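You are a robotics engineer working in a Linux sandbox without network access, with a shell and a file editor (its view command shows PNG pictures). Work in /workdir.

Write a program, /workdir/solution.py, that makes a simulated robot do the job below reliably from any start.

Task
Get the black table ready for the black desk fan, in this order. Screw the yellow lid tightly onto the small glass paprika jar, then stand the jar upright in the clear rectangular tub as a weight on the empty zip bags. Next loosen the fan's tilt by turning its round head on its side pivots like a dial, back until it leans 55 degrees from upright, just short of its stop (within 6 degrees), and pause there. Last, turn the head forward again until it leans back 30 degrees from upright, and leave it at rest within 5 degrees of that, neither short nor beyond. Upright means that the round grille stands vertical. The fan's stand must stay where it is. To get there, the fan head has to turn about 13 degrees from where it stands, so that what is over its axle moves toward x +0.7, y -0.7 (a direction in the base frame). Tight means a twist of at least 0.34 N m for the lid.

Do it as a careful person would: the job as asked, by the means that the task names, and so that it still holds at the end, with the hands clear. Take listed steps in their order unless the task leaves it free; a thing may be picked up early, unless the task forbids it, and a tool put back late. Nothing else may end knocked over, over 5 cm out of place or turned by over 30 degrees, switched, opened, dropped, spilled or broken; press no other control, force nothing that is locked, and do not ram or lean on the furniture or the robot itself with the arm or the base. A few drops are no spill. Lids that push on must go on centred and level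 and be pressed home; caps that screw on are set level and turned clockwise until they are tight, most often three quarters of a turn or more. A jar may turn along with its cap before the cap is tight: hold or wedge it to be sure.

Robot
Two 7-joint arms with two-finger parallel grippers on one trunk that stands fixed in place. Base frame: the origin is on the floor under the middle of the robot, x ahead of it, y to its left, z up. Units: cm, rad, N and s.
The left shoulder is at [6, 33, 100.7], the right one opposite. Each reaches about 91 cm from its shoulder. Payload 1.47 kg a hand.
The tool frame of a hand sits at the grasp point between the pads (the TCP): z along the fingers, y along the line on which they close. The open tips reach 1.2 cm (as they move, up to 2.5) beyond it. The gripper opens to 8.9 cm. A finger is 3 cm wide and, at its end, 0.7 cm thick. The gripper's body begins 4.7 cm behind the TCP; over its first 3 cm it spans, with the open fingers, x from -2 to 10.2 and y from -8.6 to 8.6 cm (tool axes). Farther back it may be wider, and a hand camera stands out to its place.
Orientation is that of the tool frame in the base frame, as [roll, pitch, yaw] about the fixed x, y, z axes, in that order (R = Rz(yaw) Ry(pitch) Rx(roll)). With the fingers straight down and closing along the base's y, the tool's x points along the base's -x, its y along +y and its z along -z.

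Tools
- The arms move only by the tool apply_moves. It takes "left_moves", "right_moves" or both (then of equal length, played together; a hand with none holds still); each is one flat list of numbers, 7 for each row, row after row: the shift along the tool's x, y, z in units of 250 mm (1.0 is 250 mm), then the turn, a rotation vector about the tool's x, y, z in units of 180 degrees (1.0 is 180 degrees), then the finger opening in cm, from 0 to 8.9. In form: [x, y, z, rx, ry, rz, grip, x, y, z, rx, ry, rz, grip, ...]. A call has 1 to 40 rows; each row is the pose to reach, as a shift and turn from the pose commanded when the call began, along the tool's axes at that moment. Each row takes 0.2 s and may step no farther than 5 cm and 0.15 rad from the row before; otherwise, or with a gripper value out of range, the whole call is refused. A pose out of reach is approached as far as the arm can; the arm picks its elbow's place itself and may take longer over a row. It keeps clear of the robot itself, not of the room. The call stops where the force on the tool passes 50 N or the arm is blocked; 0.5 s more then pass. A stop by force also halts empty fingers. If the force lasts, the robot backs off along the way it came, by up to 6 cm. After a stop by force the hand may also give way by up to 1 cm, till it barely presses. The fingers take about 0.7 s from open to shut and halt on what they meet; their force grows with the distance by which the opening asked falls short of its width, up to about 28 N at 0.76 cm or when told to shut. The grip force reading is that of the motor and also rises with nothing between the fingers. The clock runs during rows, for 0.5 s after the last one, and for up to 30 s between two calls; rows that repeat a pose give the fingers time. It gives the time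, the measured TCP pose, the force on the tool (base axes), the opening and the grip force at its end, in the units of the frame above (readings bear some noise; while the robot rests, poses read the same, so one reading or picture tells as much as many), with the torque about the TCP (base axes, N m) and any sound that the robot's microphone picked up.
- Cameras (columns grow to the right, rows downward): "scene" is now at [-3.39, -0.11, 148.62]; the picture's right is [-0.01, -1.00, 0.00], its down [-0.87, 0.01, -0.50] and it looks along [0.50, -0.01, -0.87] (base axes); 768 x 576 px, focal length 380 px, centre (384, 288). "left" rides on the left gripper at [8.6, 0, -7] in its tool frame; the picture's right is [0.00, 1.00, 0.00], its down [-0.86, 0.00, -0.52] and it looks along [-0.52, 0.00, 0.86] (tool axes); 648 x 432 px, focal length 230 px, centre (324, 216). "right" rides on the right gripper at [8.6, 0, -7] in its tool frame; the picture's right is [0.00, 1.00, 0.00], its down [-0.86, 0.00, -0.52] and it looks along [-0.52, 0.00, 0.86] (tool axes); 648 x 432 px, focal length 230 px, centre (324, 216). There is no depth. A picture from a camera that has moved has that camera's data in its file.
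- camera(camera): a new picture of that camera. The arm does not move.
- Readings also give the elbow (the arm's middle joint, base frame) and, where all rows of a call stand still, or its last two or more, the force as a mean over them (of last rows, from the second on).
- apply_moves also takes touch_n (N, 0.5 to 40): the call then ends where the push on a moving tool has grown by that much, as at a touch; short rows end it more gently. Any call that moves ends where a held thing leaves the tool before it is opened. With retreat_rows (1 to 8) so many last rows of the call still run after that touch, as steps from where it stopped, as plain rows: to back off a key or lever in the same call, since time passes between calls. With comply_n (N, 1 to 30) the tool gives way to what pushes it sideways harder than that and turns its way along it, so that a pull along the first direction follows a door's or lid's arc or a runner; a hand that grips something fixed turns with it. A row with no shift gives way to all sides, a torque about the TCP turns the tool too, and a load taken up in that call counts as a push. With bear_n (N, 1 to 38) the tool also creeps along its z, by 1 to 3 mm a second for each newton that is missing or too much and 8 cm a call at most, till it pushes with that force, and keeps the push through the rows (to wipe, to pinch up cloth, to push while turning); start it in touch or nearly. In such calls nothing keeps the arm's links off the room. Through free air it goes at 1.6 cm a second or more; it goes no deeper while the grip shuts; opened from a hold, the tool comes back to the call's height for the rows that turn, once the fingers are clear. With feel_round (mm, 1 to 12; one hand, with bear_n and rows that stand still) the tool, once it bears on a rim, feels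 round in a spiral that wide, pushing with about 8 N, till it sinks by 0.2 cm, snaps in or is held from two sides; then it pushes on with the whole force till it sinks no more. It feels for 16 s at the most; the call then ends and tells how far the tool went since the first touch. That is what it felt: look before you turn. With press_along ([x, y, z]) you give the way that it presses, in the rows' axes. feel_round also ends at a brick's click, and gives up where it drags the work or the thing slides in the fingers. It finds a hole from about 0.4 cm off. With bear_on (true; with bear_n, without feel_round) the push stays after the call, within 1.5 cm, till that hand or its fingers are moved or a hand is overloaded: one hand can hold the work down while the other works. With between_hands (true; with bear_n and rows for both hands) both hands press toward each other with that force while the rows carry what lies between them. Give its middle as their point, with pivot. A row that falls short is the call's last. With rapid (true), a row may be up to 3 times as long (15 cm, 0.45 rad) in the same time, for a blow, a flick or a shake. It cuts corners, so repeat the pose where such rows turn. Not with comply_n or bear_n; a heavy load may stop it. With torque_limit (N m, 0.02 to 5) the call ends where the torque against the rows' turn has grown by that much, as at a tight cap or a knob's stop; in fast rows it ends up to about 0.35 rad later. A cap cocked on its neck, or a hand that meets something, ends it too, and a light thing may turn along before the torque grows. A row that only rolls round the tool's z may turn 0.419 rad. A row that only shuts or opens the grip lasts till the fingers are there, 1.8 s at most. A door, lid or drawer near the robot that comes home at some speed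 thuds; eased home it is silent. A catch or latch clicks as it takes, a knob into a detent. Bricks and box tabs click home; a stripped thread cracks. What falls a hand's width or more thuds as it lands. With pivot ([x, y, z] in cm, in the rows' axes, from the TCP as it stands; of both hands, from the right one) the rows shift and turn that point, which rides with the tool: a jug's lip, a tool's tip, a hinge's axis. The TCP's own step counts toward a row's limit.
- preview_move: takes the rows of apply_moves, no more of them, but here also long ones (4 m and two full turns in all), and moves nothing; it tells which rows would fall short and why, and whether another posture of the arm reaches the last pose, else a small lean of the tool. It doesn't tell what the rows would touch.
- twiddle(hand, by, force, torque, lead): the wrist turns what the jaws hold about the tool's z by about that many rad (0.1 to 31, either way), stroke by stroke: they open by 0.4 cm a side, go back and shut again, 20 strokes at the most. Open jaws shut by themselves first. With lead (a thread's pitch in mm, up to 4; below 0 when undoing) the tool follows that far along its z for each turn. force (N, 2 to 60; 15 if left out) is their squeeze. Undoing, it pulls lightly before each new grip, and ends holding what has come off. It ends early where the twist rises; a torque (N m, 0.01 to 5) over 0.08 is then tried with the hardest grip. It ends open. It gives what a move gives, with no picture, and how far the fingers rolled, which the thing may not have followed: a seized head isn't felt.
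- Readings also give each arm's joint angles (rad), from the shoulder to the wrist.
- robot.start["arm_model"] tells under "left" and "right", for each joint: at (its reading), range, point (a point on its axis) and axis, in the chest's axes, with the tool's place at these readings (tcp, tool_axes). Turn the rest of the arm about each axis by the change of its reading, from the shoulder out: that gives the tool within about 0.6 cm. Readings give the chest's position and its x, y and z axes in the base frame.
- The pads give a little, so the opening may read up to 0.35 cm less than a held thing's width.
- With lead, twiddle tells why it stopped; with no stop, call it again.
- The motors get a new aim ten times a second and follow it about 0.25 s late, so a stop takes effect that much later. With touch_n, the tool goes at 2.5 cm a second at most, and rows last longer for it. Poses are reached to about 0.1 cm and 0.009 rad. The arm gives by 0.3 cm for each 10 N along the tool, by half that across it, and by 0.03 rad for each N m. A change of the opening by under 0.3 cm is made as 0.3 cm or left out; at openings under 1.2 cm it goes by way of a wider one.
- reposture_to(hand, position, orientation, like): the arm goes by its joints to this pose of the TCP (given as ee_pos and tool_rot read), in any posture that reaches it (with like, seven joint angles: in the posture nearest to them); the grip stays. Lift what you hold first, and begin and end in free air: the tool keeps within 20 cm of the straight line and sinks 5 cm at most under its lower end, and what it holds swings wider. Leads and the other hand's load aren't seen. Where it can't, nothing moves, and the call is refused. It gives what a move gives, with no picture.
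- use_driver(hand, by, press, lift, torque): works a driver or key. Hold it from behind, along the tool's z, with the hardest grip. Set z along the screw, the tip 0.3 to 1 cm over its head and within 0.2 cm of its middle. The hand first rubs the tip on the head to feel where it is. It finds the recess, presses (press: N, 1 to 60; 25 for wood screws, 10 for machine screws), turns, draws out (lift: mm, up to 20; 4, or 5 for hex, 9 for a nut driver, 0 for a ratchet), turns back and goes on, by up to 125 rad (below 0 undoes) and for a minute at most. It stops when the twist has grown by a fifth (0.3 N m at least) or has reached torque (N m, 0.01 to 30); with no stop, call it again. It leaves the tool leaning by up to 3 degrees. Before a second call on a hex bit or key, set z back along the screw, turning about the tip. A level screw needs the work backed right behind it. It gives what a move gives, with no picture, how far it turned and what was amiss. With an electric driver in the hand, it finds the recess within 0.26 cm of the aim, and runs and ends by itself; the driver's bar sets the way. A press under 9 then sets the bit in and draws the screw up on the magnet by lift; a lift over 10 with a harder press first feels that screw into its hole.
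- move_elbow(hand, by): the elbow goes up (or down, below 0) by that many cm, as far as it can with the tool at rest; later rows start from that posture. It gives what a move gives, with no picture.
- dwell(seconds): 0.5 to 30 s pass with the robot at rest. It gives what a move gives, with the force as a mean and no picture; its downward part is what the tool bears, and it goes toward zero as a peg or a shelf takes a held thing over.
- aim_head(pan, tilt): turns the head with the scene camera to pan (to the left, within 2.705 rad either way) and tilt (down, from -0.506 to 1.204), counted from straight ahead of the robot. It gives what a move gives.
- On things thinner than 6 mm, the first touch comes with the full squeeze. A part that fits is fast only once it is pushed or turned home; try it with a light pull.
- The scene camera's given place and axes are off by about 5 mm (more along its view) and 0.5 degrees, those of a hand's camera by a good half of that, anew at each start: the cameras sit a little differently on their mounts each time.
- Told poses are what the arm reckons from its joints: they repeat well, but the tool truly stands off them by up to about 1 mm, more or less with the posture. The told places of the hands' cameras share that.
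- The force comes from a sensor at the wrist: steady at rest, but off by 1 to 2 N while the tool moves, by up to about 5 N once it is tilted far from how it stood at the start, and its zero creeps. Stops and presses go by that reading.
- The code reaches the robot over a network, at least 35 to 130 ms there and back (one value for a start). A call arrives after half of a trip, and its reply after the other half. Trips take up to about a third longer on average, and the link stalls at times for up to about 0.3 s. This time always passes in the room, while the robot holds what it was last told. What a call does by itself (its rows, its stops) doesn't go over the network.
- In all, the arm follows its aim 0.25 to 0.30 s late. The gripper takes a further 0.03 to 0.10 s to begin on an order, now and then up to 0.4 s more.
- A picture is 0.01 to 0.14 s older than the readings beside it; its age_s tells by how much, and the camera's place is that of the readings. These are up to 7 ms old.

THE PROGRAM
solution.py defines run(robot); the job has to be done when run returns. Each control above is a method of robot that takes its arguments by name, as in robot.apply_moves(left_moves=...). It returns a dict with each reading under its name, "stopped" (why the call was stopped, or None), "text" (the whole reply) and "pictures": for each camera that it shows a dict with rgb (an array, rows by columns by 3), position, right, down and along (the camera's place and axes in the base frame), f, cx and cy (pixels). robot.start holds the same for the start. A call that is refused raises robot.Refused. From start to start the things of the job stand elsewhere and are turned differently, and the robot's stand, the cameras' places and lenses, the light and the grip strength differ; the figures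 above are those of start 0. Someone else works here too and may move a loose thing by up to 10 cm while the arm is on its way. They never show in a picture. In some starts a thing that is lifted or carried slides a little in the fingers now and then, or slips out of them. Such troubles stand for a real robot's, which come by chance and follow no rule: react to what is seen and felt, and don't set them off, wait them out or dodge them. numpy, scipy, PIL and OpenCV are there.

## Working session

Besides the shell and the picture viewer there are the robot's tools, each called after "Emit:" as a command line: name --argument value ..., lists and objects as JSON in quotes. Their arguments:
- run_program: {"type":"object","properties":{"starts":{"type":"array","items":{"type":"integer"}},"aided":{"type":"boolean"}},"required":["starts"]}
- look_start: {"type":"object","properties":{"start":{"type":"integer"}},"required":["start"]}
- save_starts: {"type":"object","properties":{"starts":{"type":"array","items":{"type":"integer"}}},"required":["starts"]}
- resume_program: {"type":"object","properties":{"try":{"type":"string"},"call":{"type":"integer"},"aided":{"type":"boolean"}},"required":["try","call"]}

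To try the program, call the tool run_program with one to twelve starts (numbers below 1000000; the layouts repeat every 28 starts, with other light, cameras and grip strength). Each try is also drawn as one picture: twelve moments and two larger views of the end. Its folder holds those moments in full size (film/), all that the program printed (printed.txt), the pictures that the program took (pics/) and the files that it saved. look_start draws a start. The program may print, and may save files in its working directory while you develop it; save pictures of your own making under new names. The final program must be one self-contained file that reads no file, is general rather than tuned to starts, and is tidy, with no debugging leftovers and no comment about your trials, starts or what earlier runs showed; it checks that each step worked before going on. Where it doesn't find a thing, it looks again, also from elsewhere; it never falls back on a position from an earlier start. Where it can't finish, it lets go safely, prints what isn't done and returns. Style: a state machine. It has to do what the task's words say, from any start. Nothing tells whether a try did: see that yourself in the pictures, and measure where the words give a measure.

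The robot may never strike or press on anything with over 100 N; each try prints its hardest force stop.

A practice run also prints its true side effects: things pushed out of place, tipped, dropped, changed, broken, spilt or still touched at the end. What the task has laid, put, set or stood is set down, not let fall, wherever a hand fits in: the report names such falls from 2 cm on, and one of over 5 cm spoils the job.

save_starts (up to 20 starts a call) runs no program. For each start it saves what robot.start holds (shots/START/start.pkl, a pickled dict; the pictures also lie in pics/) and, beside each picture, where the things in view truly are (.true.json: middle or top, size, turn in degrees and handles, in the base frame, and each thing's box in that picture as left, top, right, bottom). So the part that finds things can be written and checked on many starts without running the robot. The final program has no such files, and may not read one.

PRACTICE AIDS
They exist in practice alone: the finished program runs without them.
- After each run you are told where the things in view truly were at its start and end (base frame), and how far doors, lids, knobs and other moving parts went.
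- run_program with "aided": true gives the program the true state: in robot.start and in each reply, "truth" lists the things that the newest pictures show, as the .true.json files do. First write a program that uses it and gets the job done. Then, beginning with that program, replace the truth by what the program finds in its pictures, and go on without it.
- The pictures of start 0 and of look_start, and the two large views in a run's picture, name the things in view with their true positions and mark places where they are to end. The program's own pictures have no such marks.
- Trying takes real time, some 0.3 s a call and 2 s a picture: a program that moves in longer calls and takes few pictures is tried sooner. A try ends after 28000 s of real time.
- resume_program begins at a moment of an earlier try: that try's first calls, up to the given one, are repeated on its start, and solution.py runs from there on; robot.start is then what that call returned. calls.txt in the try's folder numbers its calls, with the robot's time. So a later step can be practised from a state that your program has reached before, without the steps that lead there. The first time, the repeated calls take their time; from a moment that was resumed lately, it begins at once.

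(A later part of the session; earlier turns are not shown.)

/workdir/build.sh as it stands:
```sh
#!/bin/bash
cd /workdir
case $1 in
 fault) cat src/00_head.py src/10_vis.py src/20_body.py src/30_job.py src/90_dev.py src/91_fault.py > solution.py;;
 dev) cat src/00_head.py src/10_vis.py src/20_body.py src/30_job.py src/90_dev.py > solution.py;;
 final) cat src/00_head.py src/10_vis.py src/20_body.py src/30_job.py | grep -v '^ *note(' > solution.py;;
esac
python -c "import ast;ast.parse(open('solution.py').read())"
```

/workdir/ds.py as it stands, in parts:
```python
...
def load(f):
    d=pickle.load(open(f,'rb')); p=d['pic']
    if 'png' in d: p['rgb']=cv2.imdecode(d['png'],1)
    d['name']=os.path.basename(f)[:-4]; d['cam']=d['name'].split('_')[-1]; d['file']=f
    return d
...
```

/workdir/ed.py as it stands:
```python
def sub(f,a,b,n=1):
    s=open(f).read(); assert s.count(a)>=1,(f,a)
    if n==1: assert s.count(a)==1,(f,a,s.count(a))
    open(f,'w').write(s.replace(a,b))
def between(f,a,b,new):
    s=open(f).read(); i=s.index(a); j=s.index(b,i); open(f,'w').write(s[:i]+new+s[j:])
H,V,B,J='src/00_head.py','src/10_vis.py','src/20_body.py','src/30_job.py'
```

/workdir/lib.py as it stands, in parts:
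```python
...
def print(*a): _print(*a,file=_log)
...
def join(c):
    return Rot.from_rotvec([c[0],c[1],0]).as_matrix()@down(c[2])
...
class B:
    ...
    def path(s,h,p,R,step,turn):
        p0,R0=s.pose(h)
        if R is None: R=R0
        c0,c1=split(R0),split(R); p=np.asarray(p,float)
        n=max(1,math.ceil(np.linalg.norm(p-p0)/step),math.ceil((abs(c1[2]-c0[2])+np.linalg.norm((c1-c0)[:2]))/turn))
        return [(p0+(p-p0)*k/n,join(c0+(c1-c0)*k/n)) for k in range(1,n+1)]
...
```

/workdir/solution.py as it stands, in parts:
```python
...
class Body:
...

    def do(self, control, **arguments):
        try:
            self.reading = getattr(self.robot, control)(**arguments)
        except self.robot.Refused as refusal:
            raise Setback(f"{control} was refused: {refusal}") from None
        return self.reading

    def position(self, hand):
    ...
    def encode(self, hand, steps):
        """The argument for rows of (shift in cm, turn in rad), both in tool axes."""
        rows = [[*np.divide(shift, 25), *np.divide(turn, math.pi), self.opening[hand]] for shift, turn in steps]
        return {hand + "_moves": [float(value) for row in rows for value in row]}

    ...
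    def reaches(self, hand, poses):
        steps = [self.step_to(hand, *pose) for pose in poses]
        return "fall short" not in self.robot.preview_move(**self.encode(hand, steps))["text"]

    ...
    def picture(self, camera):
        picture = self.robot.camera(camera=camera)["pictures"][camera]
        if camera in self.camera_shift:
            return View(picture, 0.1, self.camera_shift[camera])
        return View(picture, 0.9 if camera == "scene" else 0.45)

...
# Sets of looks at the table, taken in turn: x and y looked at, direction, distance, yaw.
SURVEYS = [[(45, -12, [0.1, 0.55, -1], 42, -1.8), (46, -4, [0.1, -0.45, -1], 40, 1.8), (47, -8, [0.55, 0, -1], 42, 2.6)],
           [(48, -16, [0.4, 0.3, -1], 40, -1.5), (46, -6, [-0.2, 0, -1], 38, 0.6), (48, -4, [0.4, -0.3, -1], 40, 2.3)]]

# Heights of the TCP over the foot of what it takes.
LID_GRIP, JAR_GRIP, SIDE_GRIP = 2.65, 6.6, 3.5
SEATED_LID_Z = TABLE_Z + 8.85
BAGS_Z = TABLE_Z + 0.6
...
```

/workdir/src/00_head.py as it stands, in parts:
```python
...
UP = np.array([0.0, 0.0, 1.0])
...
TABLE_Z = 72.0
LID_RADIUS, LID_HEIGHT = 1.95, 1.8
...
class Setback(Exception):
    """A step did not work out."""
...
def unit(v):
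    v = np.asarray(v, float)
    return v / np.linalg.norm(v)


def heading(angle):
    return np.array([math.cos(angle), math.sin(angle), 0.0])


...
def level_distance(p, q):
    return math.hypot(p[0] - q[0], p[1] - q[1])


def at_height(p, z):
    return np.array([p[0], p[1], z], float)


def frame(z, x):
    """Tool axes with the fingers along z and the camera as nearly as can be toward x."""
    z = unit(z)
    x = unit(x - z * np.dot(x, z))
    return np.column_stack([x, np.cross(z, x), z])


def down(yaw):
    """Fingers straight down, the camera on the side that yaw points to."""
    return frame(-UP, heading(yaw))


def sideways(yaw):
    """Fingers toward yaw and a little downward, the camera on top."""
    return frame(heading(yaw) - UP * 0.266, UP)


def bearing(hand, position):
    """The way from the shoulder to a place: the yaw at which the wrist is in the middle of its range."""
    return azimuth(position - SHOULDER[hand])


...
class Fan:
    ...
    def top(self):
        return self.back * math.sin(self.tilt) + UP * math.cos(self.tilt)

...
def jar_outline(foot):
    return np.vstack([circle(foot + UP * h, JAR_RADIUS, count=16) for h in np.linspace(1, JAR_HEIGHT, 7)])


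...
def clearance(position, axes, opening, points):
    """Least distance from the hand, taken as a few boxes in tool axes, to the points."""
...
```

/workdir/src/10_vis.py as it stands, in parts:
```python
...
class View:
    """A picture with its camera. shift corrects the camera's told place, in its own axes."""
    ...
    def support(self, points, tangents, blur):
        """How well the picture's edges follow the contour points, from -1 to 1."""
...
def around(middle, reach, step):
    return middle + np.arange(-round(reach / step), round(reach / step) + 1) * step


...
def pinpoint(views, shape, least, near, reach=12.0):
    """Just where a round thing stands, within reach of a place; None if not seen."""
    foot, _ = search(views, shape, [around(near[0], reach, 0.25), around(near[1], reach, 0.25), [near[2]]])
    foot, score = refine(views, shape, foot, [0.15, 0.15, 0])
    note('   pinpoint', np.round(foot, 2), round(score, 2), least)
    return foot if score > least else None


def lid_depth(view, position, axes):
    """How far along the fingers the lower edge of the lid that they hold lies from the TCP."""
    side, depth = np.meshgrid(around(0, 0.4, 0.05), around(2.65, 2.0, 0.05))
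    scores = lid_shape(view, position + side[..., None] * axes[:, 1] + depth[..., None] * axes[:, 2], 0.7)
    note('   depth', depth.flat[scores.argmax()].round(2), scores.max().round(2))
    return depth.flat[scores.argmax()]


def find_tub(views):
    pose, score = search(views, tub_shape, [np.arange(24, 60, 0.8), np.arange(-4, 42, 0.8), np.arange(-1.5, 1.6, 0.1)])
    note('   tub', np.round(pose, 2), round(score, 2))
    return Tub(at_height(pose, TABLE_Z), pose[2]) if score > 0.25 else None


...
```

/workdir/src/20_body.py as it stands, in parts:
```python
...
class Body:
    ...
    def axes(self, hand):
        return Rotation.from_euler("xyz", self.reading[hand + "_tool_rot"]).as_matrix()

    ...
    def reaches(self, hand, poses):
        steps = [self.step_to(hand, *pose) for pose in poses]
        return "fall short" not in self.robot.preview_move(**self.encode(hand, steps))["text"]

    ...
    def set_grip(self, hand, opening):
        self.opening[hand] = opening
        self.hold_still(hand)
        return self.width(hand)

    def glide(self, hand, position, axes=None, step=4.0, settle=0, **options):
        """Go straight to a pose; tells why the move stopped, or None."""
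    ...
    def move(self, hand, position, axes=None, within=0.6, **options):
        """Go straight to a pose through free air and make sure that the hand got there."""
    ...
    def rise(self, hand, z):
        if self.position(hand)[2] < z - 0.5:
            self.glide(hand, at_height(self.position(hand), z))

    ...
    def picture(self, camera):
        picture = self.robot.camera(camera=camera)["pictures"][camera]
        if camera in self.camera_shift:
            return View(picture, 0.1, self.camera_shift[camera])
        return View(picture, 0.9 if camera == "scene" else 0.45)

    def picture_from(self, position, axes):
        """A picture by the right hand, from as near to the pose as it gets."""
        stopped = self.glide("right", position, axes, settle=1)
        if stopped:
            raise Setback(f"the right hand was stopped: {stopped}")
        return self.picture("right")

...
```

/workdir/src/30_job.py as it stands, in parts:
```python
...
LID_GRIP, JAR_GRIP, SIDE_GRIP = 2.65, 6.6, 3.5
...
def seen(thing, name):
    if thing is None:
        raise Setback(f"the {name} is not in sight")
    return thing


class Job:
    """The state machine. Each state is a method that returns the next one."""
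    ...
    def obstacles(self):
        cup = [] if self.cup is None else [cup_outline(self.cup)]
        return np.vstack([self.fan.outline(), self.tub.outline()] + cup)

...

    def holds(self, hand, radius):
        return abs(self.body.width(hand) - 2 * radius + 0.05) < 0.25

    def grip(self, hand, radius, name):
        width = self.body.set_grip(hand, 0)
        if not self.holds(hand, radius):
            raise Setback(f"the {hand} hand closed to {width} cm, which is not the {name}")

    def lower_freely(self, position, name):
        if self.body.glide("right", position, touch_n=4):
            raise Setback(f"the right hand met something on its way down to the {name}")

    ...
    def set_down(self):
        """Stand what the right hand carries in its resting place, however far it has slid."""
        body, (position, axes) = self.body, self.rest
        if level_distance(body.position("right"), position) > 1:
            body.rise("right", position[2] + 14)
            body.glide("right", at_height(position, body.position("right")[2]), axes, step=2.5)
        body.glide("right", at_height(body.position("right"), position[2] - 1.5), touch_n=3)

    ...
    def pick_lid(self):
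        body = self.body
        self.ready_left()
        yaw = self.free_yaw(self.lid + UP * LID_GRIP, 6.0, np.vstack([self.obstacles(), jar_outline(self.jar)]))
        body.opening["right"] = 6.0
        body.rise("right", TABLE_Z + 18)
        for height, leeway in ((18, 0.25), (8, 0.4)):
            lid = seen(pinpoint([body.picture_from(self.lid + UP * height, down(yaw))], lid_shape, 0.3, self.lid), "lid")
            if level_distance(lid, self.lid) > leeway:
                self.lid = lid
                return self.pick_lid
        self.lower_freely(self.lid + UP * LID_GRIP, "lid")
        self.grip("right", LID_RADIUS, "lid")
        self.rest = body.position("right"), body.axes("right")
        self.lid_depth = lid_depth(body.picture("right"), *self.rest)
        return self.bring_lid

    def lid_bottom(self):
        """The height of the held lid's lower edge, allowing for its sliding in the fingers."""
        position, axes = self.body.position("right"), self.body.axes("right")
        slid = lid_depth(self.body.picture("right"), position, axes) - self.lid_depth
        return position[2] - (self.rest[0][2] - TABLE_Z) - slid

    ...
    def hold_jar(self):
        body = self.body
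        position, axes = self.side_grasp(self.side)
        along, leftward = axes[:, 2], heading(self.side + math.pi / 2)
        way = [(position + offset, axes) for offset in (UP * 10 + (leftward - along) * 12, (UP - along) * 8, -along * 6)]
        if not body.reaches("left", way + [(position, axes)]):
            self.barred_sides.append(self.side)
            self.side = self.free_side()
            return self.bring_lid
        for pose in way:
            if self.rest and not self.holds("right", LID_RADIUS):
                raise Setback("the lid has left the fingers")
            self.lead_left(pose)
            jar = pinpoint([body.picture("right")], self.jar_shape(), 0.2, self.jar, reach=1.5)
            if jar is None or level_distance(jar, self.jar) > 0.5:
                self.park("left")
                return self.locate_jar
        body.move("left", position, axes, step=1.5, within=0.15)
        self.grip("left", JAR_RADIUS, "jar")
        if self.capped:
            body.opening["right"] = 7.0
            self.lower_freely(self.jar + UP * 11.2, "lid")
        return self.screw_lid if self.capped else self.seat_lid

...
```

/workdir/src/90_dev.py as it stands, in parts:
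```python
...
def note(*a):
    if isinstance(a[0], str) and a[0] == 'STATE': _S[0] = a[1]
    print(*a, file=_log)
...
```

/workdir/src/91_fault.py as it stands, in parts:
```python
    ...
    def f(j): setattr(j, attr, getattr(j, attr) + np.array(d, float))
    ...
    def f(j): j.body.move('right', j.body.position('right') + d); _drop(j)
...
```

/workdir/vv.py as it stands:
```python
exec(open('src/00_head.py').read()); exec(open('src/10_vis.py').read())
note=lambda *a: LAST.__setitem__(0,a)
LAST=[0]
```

```bash
cd /workdir && cat ds.py && head -c 600 u1.py && echo && ls runs/028_start97 | head -80 | tr '\n' ' '
```

```text
import pickle,glob,cv2,numpy as np,os,sys
def load(f):
    d=pickle.load(open(f,'rb')); p=d['pic']
    if 'png' in d: p['rgb']=cv2.imdecode(d['png'],1)
    d['name']=os.path.basename(f)[:-4]; d['cam']=d['name'].split('_')[-1]; d['file']=f
    return d
def sheet(ims,cols,out='v/a.png'):
    h=max(i.shape[0] for i in ims);w=max(i.shape[1] for i in ims)
    ims=[cv2.copyMakeBorder(i,0,h-i.shape[0],0,w-i.shape[1],0) for i in ims]
    while len(ims)%cols: ims.append(ims[0]*0)
    cv2.imwrite(out,np.vstack([np.hstack(ims[k:k+cols]) for k in range(0,len(ims),cols)]))
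def label(i,t):
    i=np.ascontiguousarray(i); cv2.putText(i,t,(3,14),0,0.45,(0,255,255),1); return i
if __name__=='__main__':
    cols=int(sys.argv[1]);sc=float(sys.argv[2]);ims=[]
    for f in sys.argv[3:]:
        d=load(f); i=d['pic']['rgb'][...,::-1]
        ims.append(label(cv2.resize((255*(i/255.)**0.75).astype(np.uint8),(int(648*sc),int(432*sc)),interpolation=cv2.INTER_AREA),d['name']))
    sheet(ims,cols)
def pr(p,P):
    d=np.asarray(P,float)-p['position']; z=d@p['along']
    return np.stack([p['cx']+p['f']*(d@p['right'])/z,p['cy']+p['f']*(d@p['down'])/z],-1)
def cut(d,P,half,size,curves=(),gamma=0.7):
    p=d['pic']; c=pr(p,P); half=half*p['f']/((np.asarray(P)-p['position'])@p['along']); s=size/2/half
    M=np.array([[s,0,size/2-s*c[0]],[0,s,size/2-s*c[1]]])
    im=cv2.warpAffine(np.ascontiguousarray(p['rgb'][...,::-1]),M,(size,size),flags=cv2.INTER_CUBIC)
    im=(255*(im/255.)**gamma).astype(np.uint8)
    cols=[(0,0,255),(0,255,0),(255,128,0),(0,255,255),(255,0,255),(255,255,0)]
    for k,Q in enumerate(curves):
        for q in np.atleast_2d(pr(p,Q))@M[:,:2].T+M[:,2]: cv2.circle(im,(int(q[0]*16),int(q[1]*16)),12,cols[k%6],-1,cv2.LINE_AA,4)
    return im
import glob,ds,numpy as np,cv2
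ims=[]
fs=sorted(glob.glob('runs/028_start97/*pick_lid_right.pkl'))
fs=[fs[0],fs[1],fs[3],fs[4]]+[sorted(glob.glob('runs/027_start%d/*pick_lid_right.pkl'%s))[1] for s in (76,85,100,108)]
for f in fs:
    d=ds.load(f); c=d['known']['lid']['centre']; ims.append(ds.label(ds.cut(d,c,3.2,160,gamma=1.0),f.split('start')[1][:7]))
ds.sheet(ims,8)

004_survey_scene.pkl 006_survey_right.pkl 008_survey_right.pkl 010_survey_right.pkl 012_calibrate_right.pkl 014_calibrate_right.pkl 016_calibrate_right.pkl 019_locate_jar_right.pkl 021_locate_jar_right.pkl 023_locate_jar_right.pkl 028_pick_lid_right.pkl 030_pick_lid_right.pkl 033_pick_lid_right.pkl 046_survey_scene.pkl 048_survey_right.pkl 050_survey_right.pkl 052_survey_right.pkl 054_locate_jar_right.pkl 056_locate_jar_right.pkl 058_locate_jar_right.pkl 063_pick_lid_right.pkl 065_pick_lid_right.pkl 068_pick_lid_right.pkl 073_hold_jar_right.pkl 075_hold_jar_right.pkl 077_hold_jar_right.pkl 080_seat_lid_right.pkl 083_seat_lid_right.pkl 085_seat_lid_right.pkl 088_seat_lid_right.pkl 090_seat_lid_right.pkl 093_seat_lid_right.pkl 095_seat_lid_right.pkl 098_seat_lid_right.pkl 100_seat_lid_right.pkl 103_seat_lid_right.pkl 105_seat_lid_right.pkl 108_seat_lid_right.pkl 110_seat_lid_right.pkl 113_seat_lid_right.pkl 115_seat_lid_right.pkl 118_seat_lid_right.pkl calls.txt film film.png log.txt pics printed.txt solution.py 
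```

```bash
cd /workdir && cat > u2.py <<'EOF'
import glob, ds
exec(open('vv.py').read())
fs=[sorted(glob.glob(r+'/*pick_lid_right.pkl')) for r in glob.glob('runs/02[1-7]_*')]
fs=[f[1] for f in fs if len(f)>1]
def prep(f):
    d=ds.load(f); v=View(d['pic'],0.1); c=d['known']['lid']['centre']
    return v,pinpoint([v],lid_shape,0,at_height(c,TABLE_Z),1.0)
U=[prep(f) for f in fs]; v,p=prep('runs/028_start97/065_pick_lid_right.pkl')
print(len(U))
def arc(v,p,r,z,a):
    near=unit(at_height(v.eye-p,0)); aside=np.cross(UP,near); t=np.linspace(math.pi-a,math.pi+a,12)[:,None]
    return v.support(p+UP*z+r*(np.cos(t)*near+np.sin(t)*aside),np.cos(t)*aside-np.sin(t)*near,0.7)
for z in (0.2,0.4,1.75):
    print(z,' '.join('%.2f:%.2f/%.2f'%(r,arc(v,p,r,z,1.0),max(arc(a,b,r,z,1.0) for a,b in U)) for r in np.arange(1.35,1.85,0.07)))
EOF
python u2.py && python u1.py && echo ok
```

```text
25
0.2 1.35:0.33/0.11 1.42:0.20/0.08 1.49:0.19/0.07 1.56:0.32/0.08 1.63:0.54/0.09 1.70:0.65/0.10 1.77:0.56/0.10 1.84:0.36/0.11
0.4 1.35:0.19/0.06 1.42:0.29/0.07 1.49:0.51/0.08 1.56:0.65/0.09 1.63:0.61/0.10 1.70:0.41/0.10 1.77:0.25/0.12 1.84:0.19/0.14
1.75 1.35:0.27/0.40 1.42:0.38/0.45 1.49:0.53/0.43 1.56:0.71/0.68 1.63:0.82/0.87 1.70:0.83/0.93 1.77:0.82/0.92 1.84:0.89/0.94
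ok
```

View /workdir/v/a.png

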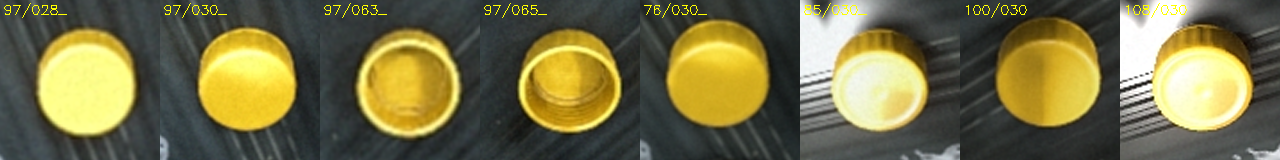

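```bash
cd /workdir && cp -r src src_v2 && cat > /tmp/e.py <<'EOF'
import sys; sys.path.insert(0,'/workdir')
from ed import *
sub(V,'''def find_tub(views):''','''def upside_down(view, lid):
    """Whether the far edge of the lid's inner floor shows."""
    near = unit(at_height(view.eye - lid, 0))
    aside, t = np.cross(UP, near), np.linspace(-1, 1, 12)[:, None]
    points = lid + UP * 0.2 - 1.7 * (np.cos(t) * near + np.sin(t) * aside)
    return view.support(points, np.cos(t) * aside - np.sin(t) * near, 0.7) > 0.35


def find_tub(views):''')
sub(H,'''def sideways(yaw):
    """Fingers toward yaw and a little downward, the camera on top."""
    return frame(heading(yaw) - UP * 0.266, UP)
''','''def leaning(yaw, lean):
    """As down(yaw), with the fingers swung toward yaw by lean."""
    return frame(heading(yaw) * math.sin(lean) - UP * math.cos(lean), heading(yaw))


def sideways(yaw):
    """Fingers toward yaw and a little downward, the camera on top."""
    return leaning(yaw, 1.31)
''')
sub(J,'''            lid = seen(pinpoint([body.picture_from(self.lid + UP * height, down(yaw))], lid_shape, 0.3, self.lid), "lid")
            if level_distance(lid, self.lid) > leeway:
                self.lid = lid
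                return self.pick_lid
''','''            view = body.picture_from(self.lid + UP * height, down(yaw))
            lid = seen(pinpoint([view], lid_shape, 0.3, self.lid), "lid")
            if level_distance(lid, self.lid) > leeway:
                self.lid = lid
                return self.pick_lid
        if upside_down(view, lid):
            return self.flip_lid
''')
sub(J,'''    def lid_bottom(self):''','''    def flip_lid(self):
        """Turn the lid over in two quarter turns; between them it stands on its side in the open fingers."""
        body, points = self.body, np.vstack([self.obstacles(), jar_outline(self.jar)])
        leans = np.radians([-30, 0, 30, 60])

        def swing(point, yaw):
            return [(point - leaning(yaw, lean)[:, 2] * 2.0, leaning(yaw, lean)) for lean in leans]

        def room(yaw):
            return min(clearance(*pose, 5.5, points) for pose in swing(self.lid + UP * 1.3, yaw))
        yaws = [yaw for yaw in bearing("right", self.lid) + np.array(sorted(around(0, 2.1, 0.3), key=abs))
                if room(yaw) > 1]
        yaw = next((yaw for yaw in yaws if body.reaches("right", swing(self.lid + UP * 1.3, yaw))), None)
        if yaw is None:
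            raise Setback("the lid lies upside down, with no room to turn it over")
        note('   flip', round(yaw, 2), round(room(yaw), 1))
        body.rise("right", TABLE_Z + 18)
        body.move("right", self.lid + UP * 18, down(yaw))
        body.move("right", *swing(self.lid + UP * 5, yaw)[0])
        for point, rest in ((self.lid + UP * 1.3, LID_RADIUS), (self.lid + heading(yaw) * 0.8 + UP * LID_RADIUS, 1.3)):
            self.lower_freely(swing(point, yaw)[0][0], "lid")
            self.grip("right", LID_RADIUS, "lid")
            for pose in swing(at_height(point, TABLE_Z + 3.2), yaw):
                body.move("right", *pose)
            body.glide("right", swing(at_height(point, TABLE_Z + rest - 0.3), yaw)[-1][0], touch_n=2, step=0.2)
            body.set_grip("right", 4.8)
            for pose in swing(at_height(point, TABLE_Z + LID_RADIUS), yaw)[::-1]:
                body.move("right", *pose)
        return self.pick_lid

    def lid_bottom(self):''')
EOF
python /tmp/e.py && cat > src/91_fault.py <<'EOF'

_spy_run = run
def run(robot):
    orig = upside_down
    calls = []
    def forced(view, lid):
        calls.append(orig(view, lid)); note('UPSIDE', calls)
        return True if len(calls) == 1 else calls[-1]
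    globals()['upside_down'] = forced
    Job.hold_jar = lambda self: None
    _spy_run(robot)
EOF
./build.sh fault && echo built
```

```text
built
```

Emit:
run_program --starts '[97]' --aided true

```text
start 97: the program ran to its end; ended at 128 s after 62 calls; force stops 0; side effects: seasoning/cap is still touched; picture: runs/029_start97/film.png
truly, at the start (base frame, cm): paprika jar middle [37.3, -25.7, 77.0], turned 3.0 degrees; clear tub middle [39.5, 20.6, 75.2], turned -89.0 degrees; fan head middle [62.9, -19.3, 82.2], turned to 42.0 degrees (shut 0.0, open 60.0); clear cup middle [62.7, 8.6, 79.5], turned -90.0 degrees; fan rotor middle [62.7, -19.1, 82.5], turned to -0.0 degrees (shut 0.0, open 360.0); zip bag middle [45.4, 1.3, 72.1]; box front flap middle [66.2, 30.1, 92.7], turned to -0.0 degrees (shut 0.0, open 170.0); glove pack middle [68.3, 30.2, 92.2], its own corners [[59.0, 34.7, 86.6], [62.0, 22.1, 86.6], [81.7, 26.7, 93.1], [78.8, 39.4, 93.1]], 84% lying open; lid middle [40.0, -18.0, 72.9], turned -90.0 degrees; zip bag middle [39.0, 20.5, 72.6]; zip bag middle [43.3, 22.1, 72.5]; zip bag middle [44.0, 22.4, 72.4]; zip bag middle [39.5, 21.8, 72.7]; zip bag middle [36.4, 20.0, 72.5]; zip bag middle [34.4, 21.2, 72.4]; box back flap middle [75.7, 32.3, 92.7], turned to -0.0 degrees (shut 0.0, open 170.0)
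truly, at the end (base frame, cm): paprika jar middle [37.3, -25.7, 77.0], turned 3.0 degrees; clear tub middle [39.5, 20.6, 75.2], turned -89.0 degrees; fan head middle [62.9, -19.3, 82.2], turned to 42.0 degrees (shut 0.0, open 60.0); lid middle [37.4, -25.8, 88.2], turned 170.0 degrees; box front flap middle [66.2, 30.1, 92.7], turned to -0.0 degrees (shut 0.0, open 170.0); fan rotor middle [62.7, -19.1, 82.5], turned to -0.0 degrees (shut 0.0, open 360.0); glove pack middle [68.3, 30.2, 92.2], its own corners [[59.0, 34.7, 86.6], [62.0, 22.1, 86.6], [81.7, 26.7, 93.1], [78.8, 39.4, 93.1]], 84% lying open; zip bag middle [43.3, 22.1, 72.5]; zip bag middle [39.5, 21.8, 72.7]; zip bag middle [44.0, 22.4, 72.4]; zip bag middle [39.0, 20.5, 72.6]; zip bag middle [36.4, 20.0, 72.5]; zip bag middle [34.5, 21.6, 72.6]; zip bag middle [34.4, 21.2, 72.4]; clear cup middle [62.7, 8.6, 79.5], turned -90.0 degrees; macaroni puff middle [40.3, 33.7, 73.1], turned -45.0 degrees
truly, parts that move: fan head turns from 0 (shut) to 60 (open) degrees: 42 at the start, 42 to 42 on the way, 42 at the end; fan rotor turns from 0 (shut) to 360 (open) degrees: -0 at the start, -0 to -0 on the way, -0 at the end; box front flap turns from 0 (shut) to 170 (open) degrees: -0 at the start, -0 to -0 on the way, -0 at the end; box back flap turns from 0 (shut) to 170 (open) degrees: -0 at the start, -0 to -0 on the way, -0 at the end
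flip_lid: the lid lies upside down, with no room to turn it over
NOT DONE: the lid is not screwed tight; NOT DONE: the jar does not stand in the tub; NOT DONE: the fan's head has not paused at 55 degrees; NOT DONE: the fan's head is not left at 30 degrees
```

```bash
cd /workdir && sed -n '/STATE flip/,/STATE recover/p' runs/029_start97/log.txt | cut -c1-220 | head -20
```

```text
STATE flip_lid
SETBACK the lid lies upside down, with no room to turn it over
STATE recover
```

```bash
cd /workdir && cat > /tmp/e.py <<'EOF'
import sys; sys.path.insert(0,'/workdir')
from ed import *
sub(J,'''        if upside_down(view, lid):
            return self.flip_lid
''','')
sub(J,'''        self.lid_depth = lid_depth(body.picture("right"), *self.rest)
        return self.bring_lid
''','''        self.lid_depth = lid_depth(body.picture("right"), *self.rest)
        return self.flip_lid if upside_down(view, lid) else self.bring_lid
''')
between(J,'    def flip_lid(self):','    def lid_bottom(self):','''    def flip_lid(self):
        """Turn the lid over in two quarter turns; between them it stands on its side in the open fingers."""
        body = self.body
        self.lid, yaw = self.room_to_flip()
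        body.rise("right", TABLE_Z + 16)
        body.move("right", self.lid + UP * 16, down(yaw), step=2.5)
        self.rest = self.lid + UP * LID_GRIP, down(yaw)
        self.set_down()
        self.rest = None
        body.set_grip("right", 4.8)
        body.move("right", *swing(self.lid + UP * 3, yaw)[0])
        for point, height in ((self.lid + UP * 1.3, LID_RADIUS), (self.lid + heading(yaw) * 0.8 + UP * LID_RADIUS, 1.3)):
            body.move("right", *swing(point, yaw)[0])
            self.grip("right", LID_RADIUS, "lid")
            for pose in swing(at_height(point, TABLE_Z + 3.2), yaw):
                body.move("right", *pose)
            body.glide("right", *swing(at_height(point, TABLE_Z + height - 0.3), yaw)[-1], step=0.2, touch_n=2)
            body.set_grip("right", 4.8)
            for pose in reversed(swing(at_height(point, TABLE_Z + LID_RADIUS), yaw)):
                body.move("right", *pose)
        return self.pick_lid

''')
sub(J,'''    def holds(self, hand, radius):''','''    def room_to_flip(self):
        """A place between the lid and the tub, and a yaw, at which the right hand can swing round the lid."""
        points = np.vstack([self.obstacles(), jar_outline(self.jar)])
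        for share, turn in product(np.arange(0, 0.7, 0.05), (0, 0.4, -0.4, 0.8, -0.8)):
            place = self.lid + (self.tub.middle - self.lid) * share
            yaw = bearing("right", place) + turn
            poses = swing(place + UP * 1.3, yaw)
            if min(clearance(*pose, 5.0, points) for pose in poses) > 1.5 and self.body.reaches("right", poses):
                return place, yaw
        raise Setback("the lid is upside down, with no room to turn it over")

    def holds(self, hand, radius):''')
sub(H,'''def bearing(hand, position):''','''def swing(point, yaw):
    """Poses in which the hand makes a quarter turn round a point between its fingertips."""
    turned = [leaning(yaw, lean) for lean in np.radians([-30, 0, 30, 60])]
    return [(point - axes[:, 2] * 2.0, axes) for axes in turned]


def bearing(hand, position):''')
EOF
python /tmp/e.py && ./build.sh fault && echo built
```

```text
built
```

Emit:
run_program --starts '[97]' --aided true

```text
start 97: the program ran to its end; ended at 189 s after 115 calls; force stops 0; side effects: seasoning/cap is still touched; picture: runs/030_start97/film.png
truly, at the start (base frame, cm): paprika jar middle [37.3, -25.7, 77.0], turned 3.0 degrees; clear tub middle [39.5, 20.6, 75.2], turned -89.0 degrees; fan head middle [62.9, -19.3, 82.2], turned to 42.0 degrees (shut 0.0, open 60.0); clear cup middle [62.7, 8.6, 79.5], turned -90.0 degrees; fan rotor middle [62.7, -19.1, 82.5], turned to -0.0 degrees (shut 0.0, open 360.0); zip bag middle [45.4, 1.3, 72.1]; box front flap middle [66.2, 30.1, 92.7], turned to -0.0 degrees (shut 0.0, open 170.0); glove pack middle [68.3, 30.2, 92.2], its own corners [[59.0, 34.7, 86.6], [62.0, 22.1, 86.6], [81.7, 26.7, 93.1], [78.8, 39.4, 93.1]], 84%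 lying open; lid middle [40.0, -18.0, 72.9], turned -90.0 degrees; zip bag middle [39.0, 20.5, 72.6]; zip bag middle [43.3, 22.1, 72.5]; zip bag middle [44.0, 22.4, 72.4]; zip bag middle [39.5, 21.8, 72.7]; zip bag middle [36.4, 20.0, 72.5]; zip bag middle [34.4, 21.2, 72.4]; box back flap middle [75.7, 32.3, 92.7], turned to -0.0 degrees (shut 0.0, open 170.0)
truly, at the end (base frame, cm): paprika jar middle [37.3, -25.7, 77.0], turned 3.0 degrees; clear tub middle [39.5, 20.6, 75.2], turned -89.0 degrees; fan head middle [62.9, -19.3, 82.2], turned to 42.0 degrees (shut 0.0, open 60.0); lid middle [37.2, -25.9, 88.2], turned 174.0 degrees; box front flap middle [66.2, 30.1, 92.7], turned to -0.0 degrees (shut 0.0, open 170.0); fan rotor middle [62.7, -19.1, 82.5], turned to -0.0 degrees (shut 0.0, open 360.0); glove pack middle [68.3, 30.2, 92.2], its own corners [[59.0, 34.7, 86.6], [62.0, 22.1, 86.6], [81.7, 26.7, 93.1], [78.8, 39.4, 93.1]], 84% lying open; zip bag middle [43.3, 22.1, 72.5]; zip bag middle [39.5, 21.8, 72.7]; zip bag middle [44.0, 22.4, 72.4]; zip bag middle [39.0, 20.5, 72.6]; zip bag middle [36.4, 20.0, 72.5]; zip bag middle [34.5, 21.6, 72.6]; zip bag middle [34.4, 21.2, 72.4]; clear cup middle [62.7, 8.6, 79.5], turned -90.0 degrees; macaroni puff middle [40.3, 33.7, 73.1], turned -45.0 degrees
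truly, parts that move: fan head turns from 0 (shut) to 60 (open) degrees: 42 at the start, 42 to 42 on the way, 42 at the end; fan rotor turns from 0 (shut) to 360 (open) degrees: -0 at the start, -0 to -0 on the way, -0 at the end; box front flap turns from 0 (shut) to 170 (open) degrees: -0 at the start, -0 to -0 on the way, -0 at the end; box back flap turns from 0 (shut) to 170 (open) degrees: -0 at the start, -0 to -0 on the way, -0 at the end
NOT DONE: the lid is not screwed tight; NOT DONE: the jar does not stand in the tub; NOT DONE: the fan's head has not paused at 55 degrees; NOT DONE: the fan's head is not left at 30 degrees
```

```bash
cd /workdir && grep -n 'UPSIDE\|STATE\|SETBACK\|T lid\|STOP\|sound\|Trace\|Error' runs/030_start97/log.txt | cut -c1-170 | sed -n '1,75p'
```

```text
1:      T lid [40.0, -18.0, 72.9] 0 -90.0
6:STATE survey
22:STATE calibrate
33:STATE locate_jar
43:STATE pick_lid
57:UPSIDE [np.False_]
58:STATE flip_lid
61:      T lid [40.0, -18.1, 86.4] 0 -90.0
63:      T lid [39.9, -12.1, 86.2] 0 -151.0
64:37 set_down/flip_lid r {'touch_n': 3} [39.9, -12.13, 74.64] yaw 0.16 F [-0.2, 0.1, -0.1] Mz 0.0 w 3.88  STOP stopped in row 4 (right hand): the force on the tool chang
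65:      T lid [40.0, -12.2, 72.9] 0 -151.0
70:      T lid [39.9, -12.2, 72.9] 0 -151.0
72:      T lid [40.1, -12.2, 74.9] 1 -151.0
74:      T lid [40.1, -12.2, 75.0] 30 -148.0
76:      T lid [40.4, -12.1, 75.2] 60 -134.0
78:      T lid [40.2, -12.1, 75.3] 90 -81.0
79:46 flip_lid r {'touch_n': 2} [38.07, -12.39, 74.78] yaw 0.14 F [-0.4, 0.6, 0.4] Mz -0.07 w 3.88  STOP stopped in row 8 (right hand): the force on the tool changed by a
80:      T lid [40.2, -12.1, 74.0] 90 -81.0
82:      T lid [40.2, -12.1, 74.0] 90 -82.0
89:      T lid [40.2, -12.2, 74.0] 90 -82.0
91:      T lid [40.2, -12.1, 75.2] 90 -82.0
93:      T lid [40.4, -12.1, 75.1] 120 -28.0
95:      T lid [40.4, -12.1, 74.8] 150 -15.0
97:      T lid [40.7, -12.0, 74.8] 179 -12.0
98:58 flip_lid r {'touch_n': 2} [38.96, -12.35, 74.49] yaw 0.15 F [-0.6, 0.6, 0.9] Mz -0.07 w 3.88  STOP stopped in row 11 (right hand): the force on the tool changed by 
99:      T lid [40.7, -12.1, 73.1] 179 -12.0
101:      T lid [40.7, -12.1, 72.9] 180 -13.0
106:STATE pick_lid
111:STATE pick_lid
120:      T lid [40.7, -12.3, 72.9] 180 -12.0
123:UPSIDE [np.False_, np.True_]
124:STATE flip_lid
127:      T lid [40.7, -12.4, 86.2] 180 -12.0
129:      T lid [40.6, -12.2, 86.3] 180 -2.0
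130:77 set_down/flip_lid r {'touch_n': 3} [40.44, -12.16, 74.61] yaw 0.13 F [-0.6, 0.1, 1.0] Mz 0.0 w 3.88  STOP stopped in row 4 (right hand): the force on the tool chan
131:      T lid [40.5, -12.2, 72.9] 180 -2.0
136:      T lid [40.5, -12.3, 72.9] 180 -1.0
138:      T lid [40.5, -12.3, 74.9] 180 -2.0
140:      T lid [40.8, -12.2, 74.8] 150 -3.0
142:      T lid [40.9, -12.3, 74.9] 120 -10.0
144:      T lid [41.0, -12.2, 75.2] 90 -83.0
145:86 flip_lid r {'touch_n': 2} [38.92, -12.48, 75.02] yaw 0.14 F [-0.8, 0.1, 1.2] Mz -0.06 w 3.88  STOP stopped in row 9 (right hand): the force on the tool changed by 
146:      T lid [41.1, -12.2, 73.9] 90 -83.0
148:      T lid [41.1, -12.2, 74.0] 90 -82.0
155:      T lid [41.0, -12.3, 74.0] 91 -75.0
157:      T lid [41.0, -12.3, 75.2] 91 -75.0
159:      T lid [41.1, -12.2, 75.1] 61 -155.0
161:      T lid [41.3, -12.3, 74.8] 31 -163.0
163:      T lid [41.4, -12.1, 74.8] 1 -164.0
164:98 flip_lid r {'touch_n': 2} [39.72, -12.37, 74.48] yaw 0.14 F [-0.4, 0.5, 0.7] Mz -0.07 w 3.88  STOP stopped in row 11 (right hand): the force on the tool changed by
165:      T lid [41.5, -12.2, 73.1] 1 -164.0
167:      T lid [41.5, -12.1, 72.9] 0 -164.0
172:STATE pick_lid
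177:STATE pick_lid
186:      T lid [41.5, -12.2, 72.9] 0 -164.0
189:UPSIDE [np.False_, np.True_, np.False_]
190:STATE bring_lid
192:      T lid [41.5, -12.1, 84.9] 0 -160.0
194:      T lid [37.2, -25.9, 88.2] 0 174.0
195:STATE <lambda>
```

```bash
cd /workdir && cat > /tmp/e.py <<'EOF'
import sys; sys.path.insert(0,'/workdir')
from ed import *
sub(B,'''    def do(self, control, **arguments):
        try:
            self.reading = getattr(self.robot, control)(**arguments)
        except self.robot.Refused as refusal:
            raise Setback(f"{control} was refused: {refusal}") from None
        return self.reading
''','''    def ask(self, control, **arguments):
        try:
            return getattr(self.robot, control)(**arguments)
        except self.robot.Refused as refusal:
            raise Setback(f"{control} was refused: {refusal}") from None

    def do(self, control, **arguments):
        self.reading = self.ask(control, **arguments)
        return self.reading
''')
sub(B,'self.robot.preview_move(**self.encode(hand, steps))','self.ask("preview_move", **self.encode(hand, steps))')
sub(B,'self.robot.camera(camera=camera)','self.ask("camera", camera=camera)')
sub(J,'''SURVEYS = [[(45, -12, [0.1, 0.55, -1], 42, -1.8), (46, -4, [0.1, -0.45, -1], 40, 1.8), (47, -8, [0.55, 0, -1], 42, 2.6)],
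           [(48, -16, [0.4, 0.3, -1], 40, -1.5), (46, -6, [-0.2, 0, -1], 38, 0.6), (48, -4, [0.4, -0.3, -1], 40, 2.3)]]
''','''SURVEYS = [
    [(45, -12, [0.1, 0.55, -1], 42, -1.8), (46, -4, [0.1, -0.45, -1], 40, 1.8), (47, -8, [0.55, 0, -1], 42, 2.6)],
    [(48, -16, [0.4, 0.3, -1], 40, -1.5), (46, -6, [-0.2, 0, -1], 38, 0.6), (48, -4, [0.4, -0.3, -1], 40, 2.3)],
]
''')
sub(J,'''        for point, height in ((self.lid + UP * 1.3, LID_RADIUS), (self.lid + heading(yaw) * 0.8 + UP * LID_RADIUS, 1.3)):
''','''        lying, standing = self.lid + UP * FLIP_GRIP, self.lid + heading(yaw) * 0.8 + UP * LID_RADIUS
        for point, end_height in ((lying, LID_RADIUS), (standing, FLIP_GRIP)):
''')
sub(J,'TABLE_Z + height - 0.3), yaw)','TABLE_Z + end_height - 0.3), yaw)')
sub(J,'swing(place + UP * 1.3, yaw)','swing(place + UP * FLIP_GRIP, yaw)')
sub(J,'''# Heights of the TCP over the foot of what it takes.
LID_GRIP, JAR_GRIP, SIDE_GRIP = 2.65, 6.6, 3.5
''','''# Heights of the grasps over the foot of what is taken.
LID_GRIP, FLIP_GRIP, JAR_GRIP, SIDE_GRIP = 2.65, 1.3, 6.6, 3.5
''')
EOF
python /tmp/e.py && ./build.sh final && grep -c 'note\|truth' solution.py; awk 'length>120{print FILENAME": "FNR": "length}' solution.py; python -m pyflakes solution.py 2>&1 | head; wc -l solution.py
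python - <<'EOF'
import ast,re,collections
s=open('/workdir/solution.py').read(); t=ast.parse(s)
names=set()
for n in ast.walk(t):
    if isinstance(n,(ast.FunctionDef,ast.ClassDef)): names.add(n.name)
    if isinstance(n,ast.Name) and isinstance(n.ctx,ast.Store): names.add(n.id)
    if isinstance(n,ast.Attribute) and isinstance(n.ctx,ast.Store): names.add(n.attr)
    if isinstance(n,ast.arg): names.add(n.arg)
print([n for n in names if len(re.findall(r'\b'+n+r'\b',s))<2])
# locals that are set and never read
for f in ast.walk(t):
    if isinstance(f,ast.FunctionDef):
        st={n.id for n in ast.walk(f) if isinstance(n,ast.Name) and isinstance(n.ctx,ast.Store)}|{a.arg for a in f.args.args}
        ld={n.id for n in ast.walk(f) if isinstance(n,ast.Name) and isinstance(n.ctx,ast.Load)}
        if st-ld-{'_','self'}: print(f.name,st-ld)
EOF
```

```text
0
solution.py: 824: 121
python3.13: No module named pyflakes
1094 solution.py
['__call__']
```

```bash
cd /workdir && cat > /tmp/e.py <<'EOF'
import sys; sys.path.insert(0,'/workdir')
from ed import *
sub(J,'''        way = [(position + offset, axes) for offset in (UP * 10 + (leftward - along) * 12, (UP - along) * 8, -along * 6)]
''','''        offsets = UP * 10 + (leftward - along) * 12, (UP - along) * 8, -along * 6
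        way = [(position + offset, axes) for offset in offsets]
''')
EOF
python /tmp/e.py && ./build.sh dev && echo built
```

```text
built
```

Emit:
run_program --starts '[130]' --aided true

```text
start 130: the program ran to its end; ended at 364 s after 195 calls; force stops 0; side effects: none; picture: runs/031_start130/film.png
truly, at the start (base frame, cm): paprika jar middle [42.5, -16.7, 77.0], turned -44.0 degrees; clear tub middle [39.5, 15.6, 75.2], turned -89.0 degrees; fan head middle [62.9, -24.3, 82.2], turned to 42.0 degrees (shut 0.0, open 60.0); clear cup middle [62.7, 3.6, 79.5], turned -90.0 degrees; zip bag middle [45.4, -3.7, 72.1]; box front flap middle [66.2, 25.1, 92.7], turned to -0.0 degrees (shut 0.0, open 170.0); zip bag middle [39.0, 15.5, 72.6]; zip bag middle [43.3, 17.1, 72.5]; zip bag middle [44.0, 17.4, 72.4]; zip bag middle [39.5, 16.8, 72.7]; glove pack middle [68.3, 25.2, 92.2], its own corners [[59.0, 29.7, 86.6], [62.0, 17.1, 86.6], [81.7, 21.7, 93.1], [78.8, 34.4, 93.1]], 84% lying open; zip bag middle [36.4, 15.0, 72.5]; zip bag middle [34.4, 16.2, 72.4]; zip bag middle [34.5, 16.6, 72.6]; fan rotor middle [62.7, -24.1, 82.5], turned to -0.0 degrees (shut 0.0, open 360.0); macaroni puff middle [40.3, 28.7, 73.1], turned -45.0 degrees
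truly, at the end (base frame, cm): paprika jar middle [40.3, 15.2, 77.6], turned -36.0 degrees; clear tub middle [39.5, 15.6, 75.2], turned -89.0 degrees; fan head middle [62.7, -24.4, 82.3], turned to 29.9 degrees (shut 0.0, open 60.0); snack bag middle [35.4, 61.6, 92.8], turned -65.0 degrees; snack bag middle [41.7, 53.0, 94.4], turned 88.0 degrees; snack bag middle [35.6, 67.1, 95.6], turned -20.0 degrees; snack bag middle [32.2, 60.8, 88.3], turned 90.0 degrees; snack bag middle [41.3, 55.3, 89.5], turned -34.0 degrees; snack bag middle [37.0, 56.0, 86.3], turned 144.0 degrees; snack bag middle [46.5, 57.7, 93.1], turned -115.0 degrees; snack bag middle [35.2, 69.2, 90.5], turned -82.0 degrees; snack bag middle [49.3, 63.0, 97.0], turned 47.0 degrees; snack bag middle [40.5, 71.9, 92.4], turned 40.0 degrees; snack bag middle [34.8, 70.8, 87.0], turned -14.0 degrees; fan rotor middle [62.5, -24.1, 82.5], turned to -0.0 degrees (shut 0.0, open 360.0); snack bag middle [37.9, 58.0, 81.0], turned 40.0 degrees
truly, parts that move: fan head turns from 0 (shut) to 60 (open) degrees: 42 at the start, 29.9 to 57.1 on the way, 29.9 at the end; box front flap turns from 0 (shut) to 170 (open) degrees: -0 at the start, -0 to -0 on the way, -0 at the end; fan rotor turns from 0 (shut) to 360 (open) degrees: -0 at the start, -0.1 to -0 on the way, -0 at the end; box back flap turns from 0 (shut) to 170 (open) degrees: -0 at the start, -0 to -0 on the way, -0 at the end; fan switch slides from 0 (shut) to 14 (open) mm: 0 at the start, 0 to 0 on the way, 0 at the end
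All done.
```

```bash
cd /workdir && python rep.py runs/031_* | cut -c1-400
```

```text
130 +tilt_back check_fan | seat-0.09 tw0.50/5 43.2 46.2 57.8 30.9 | 
```

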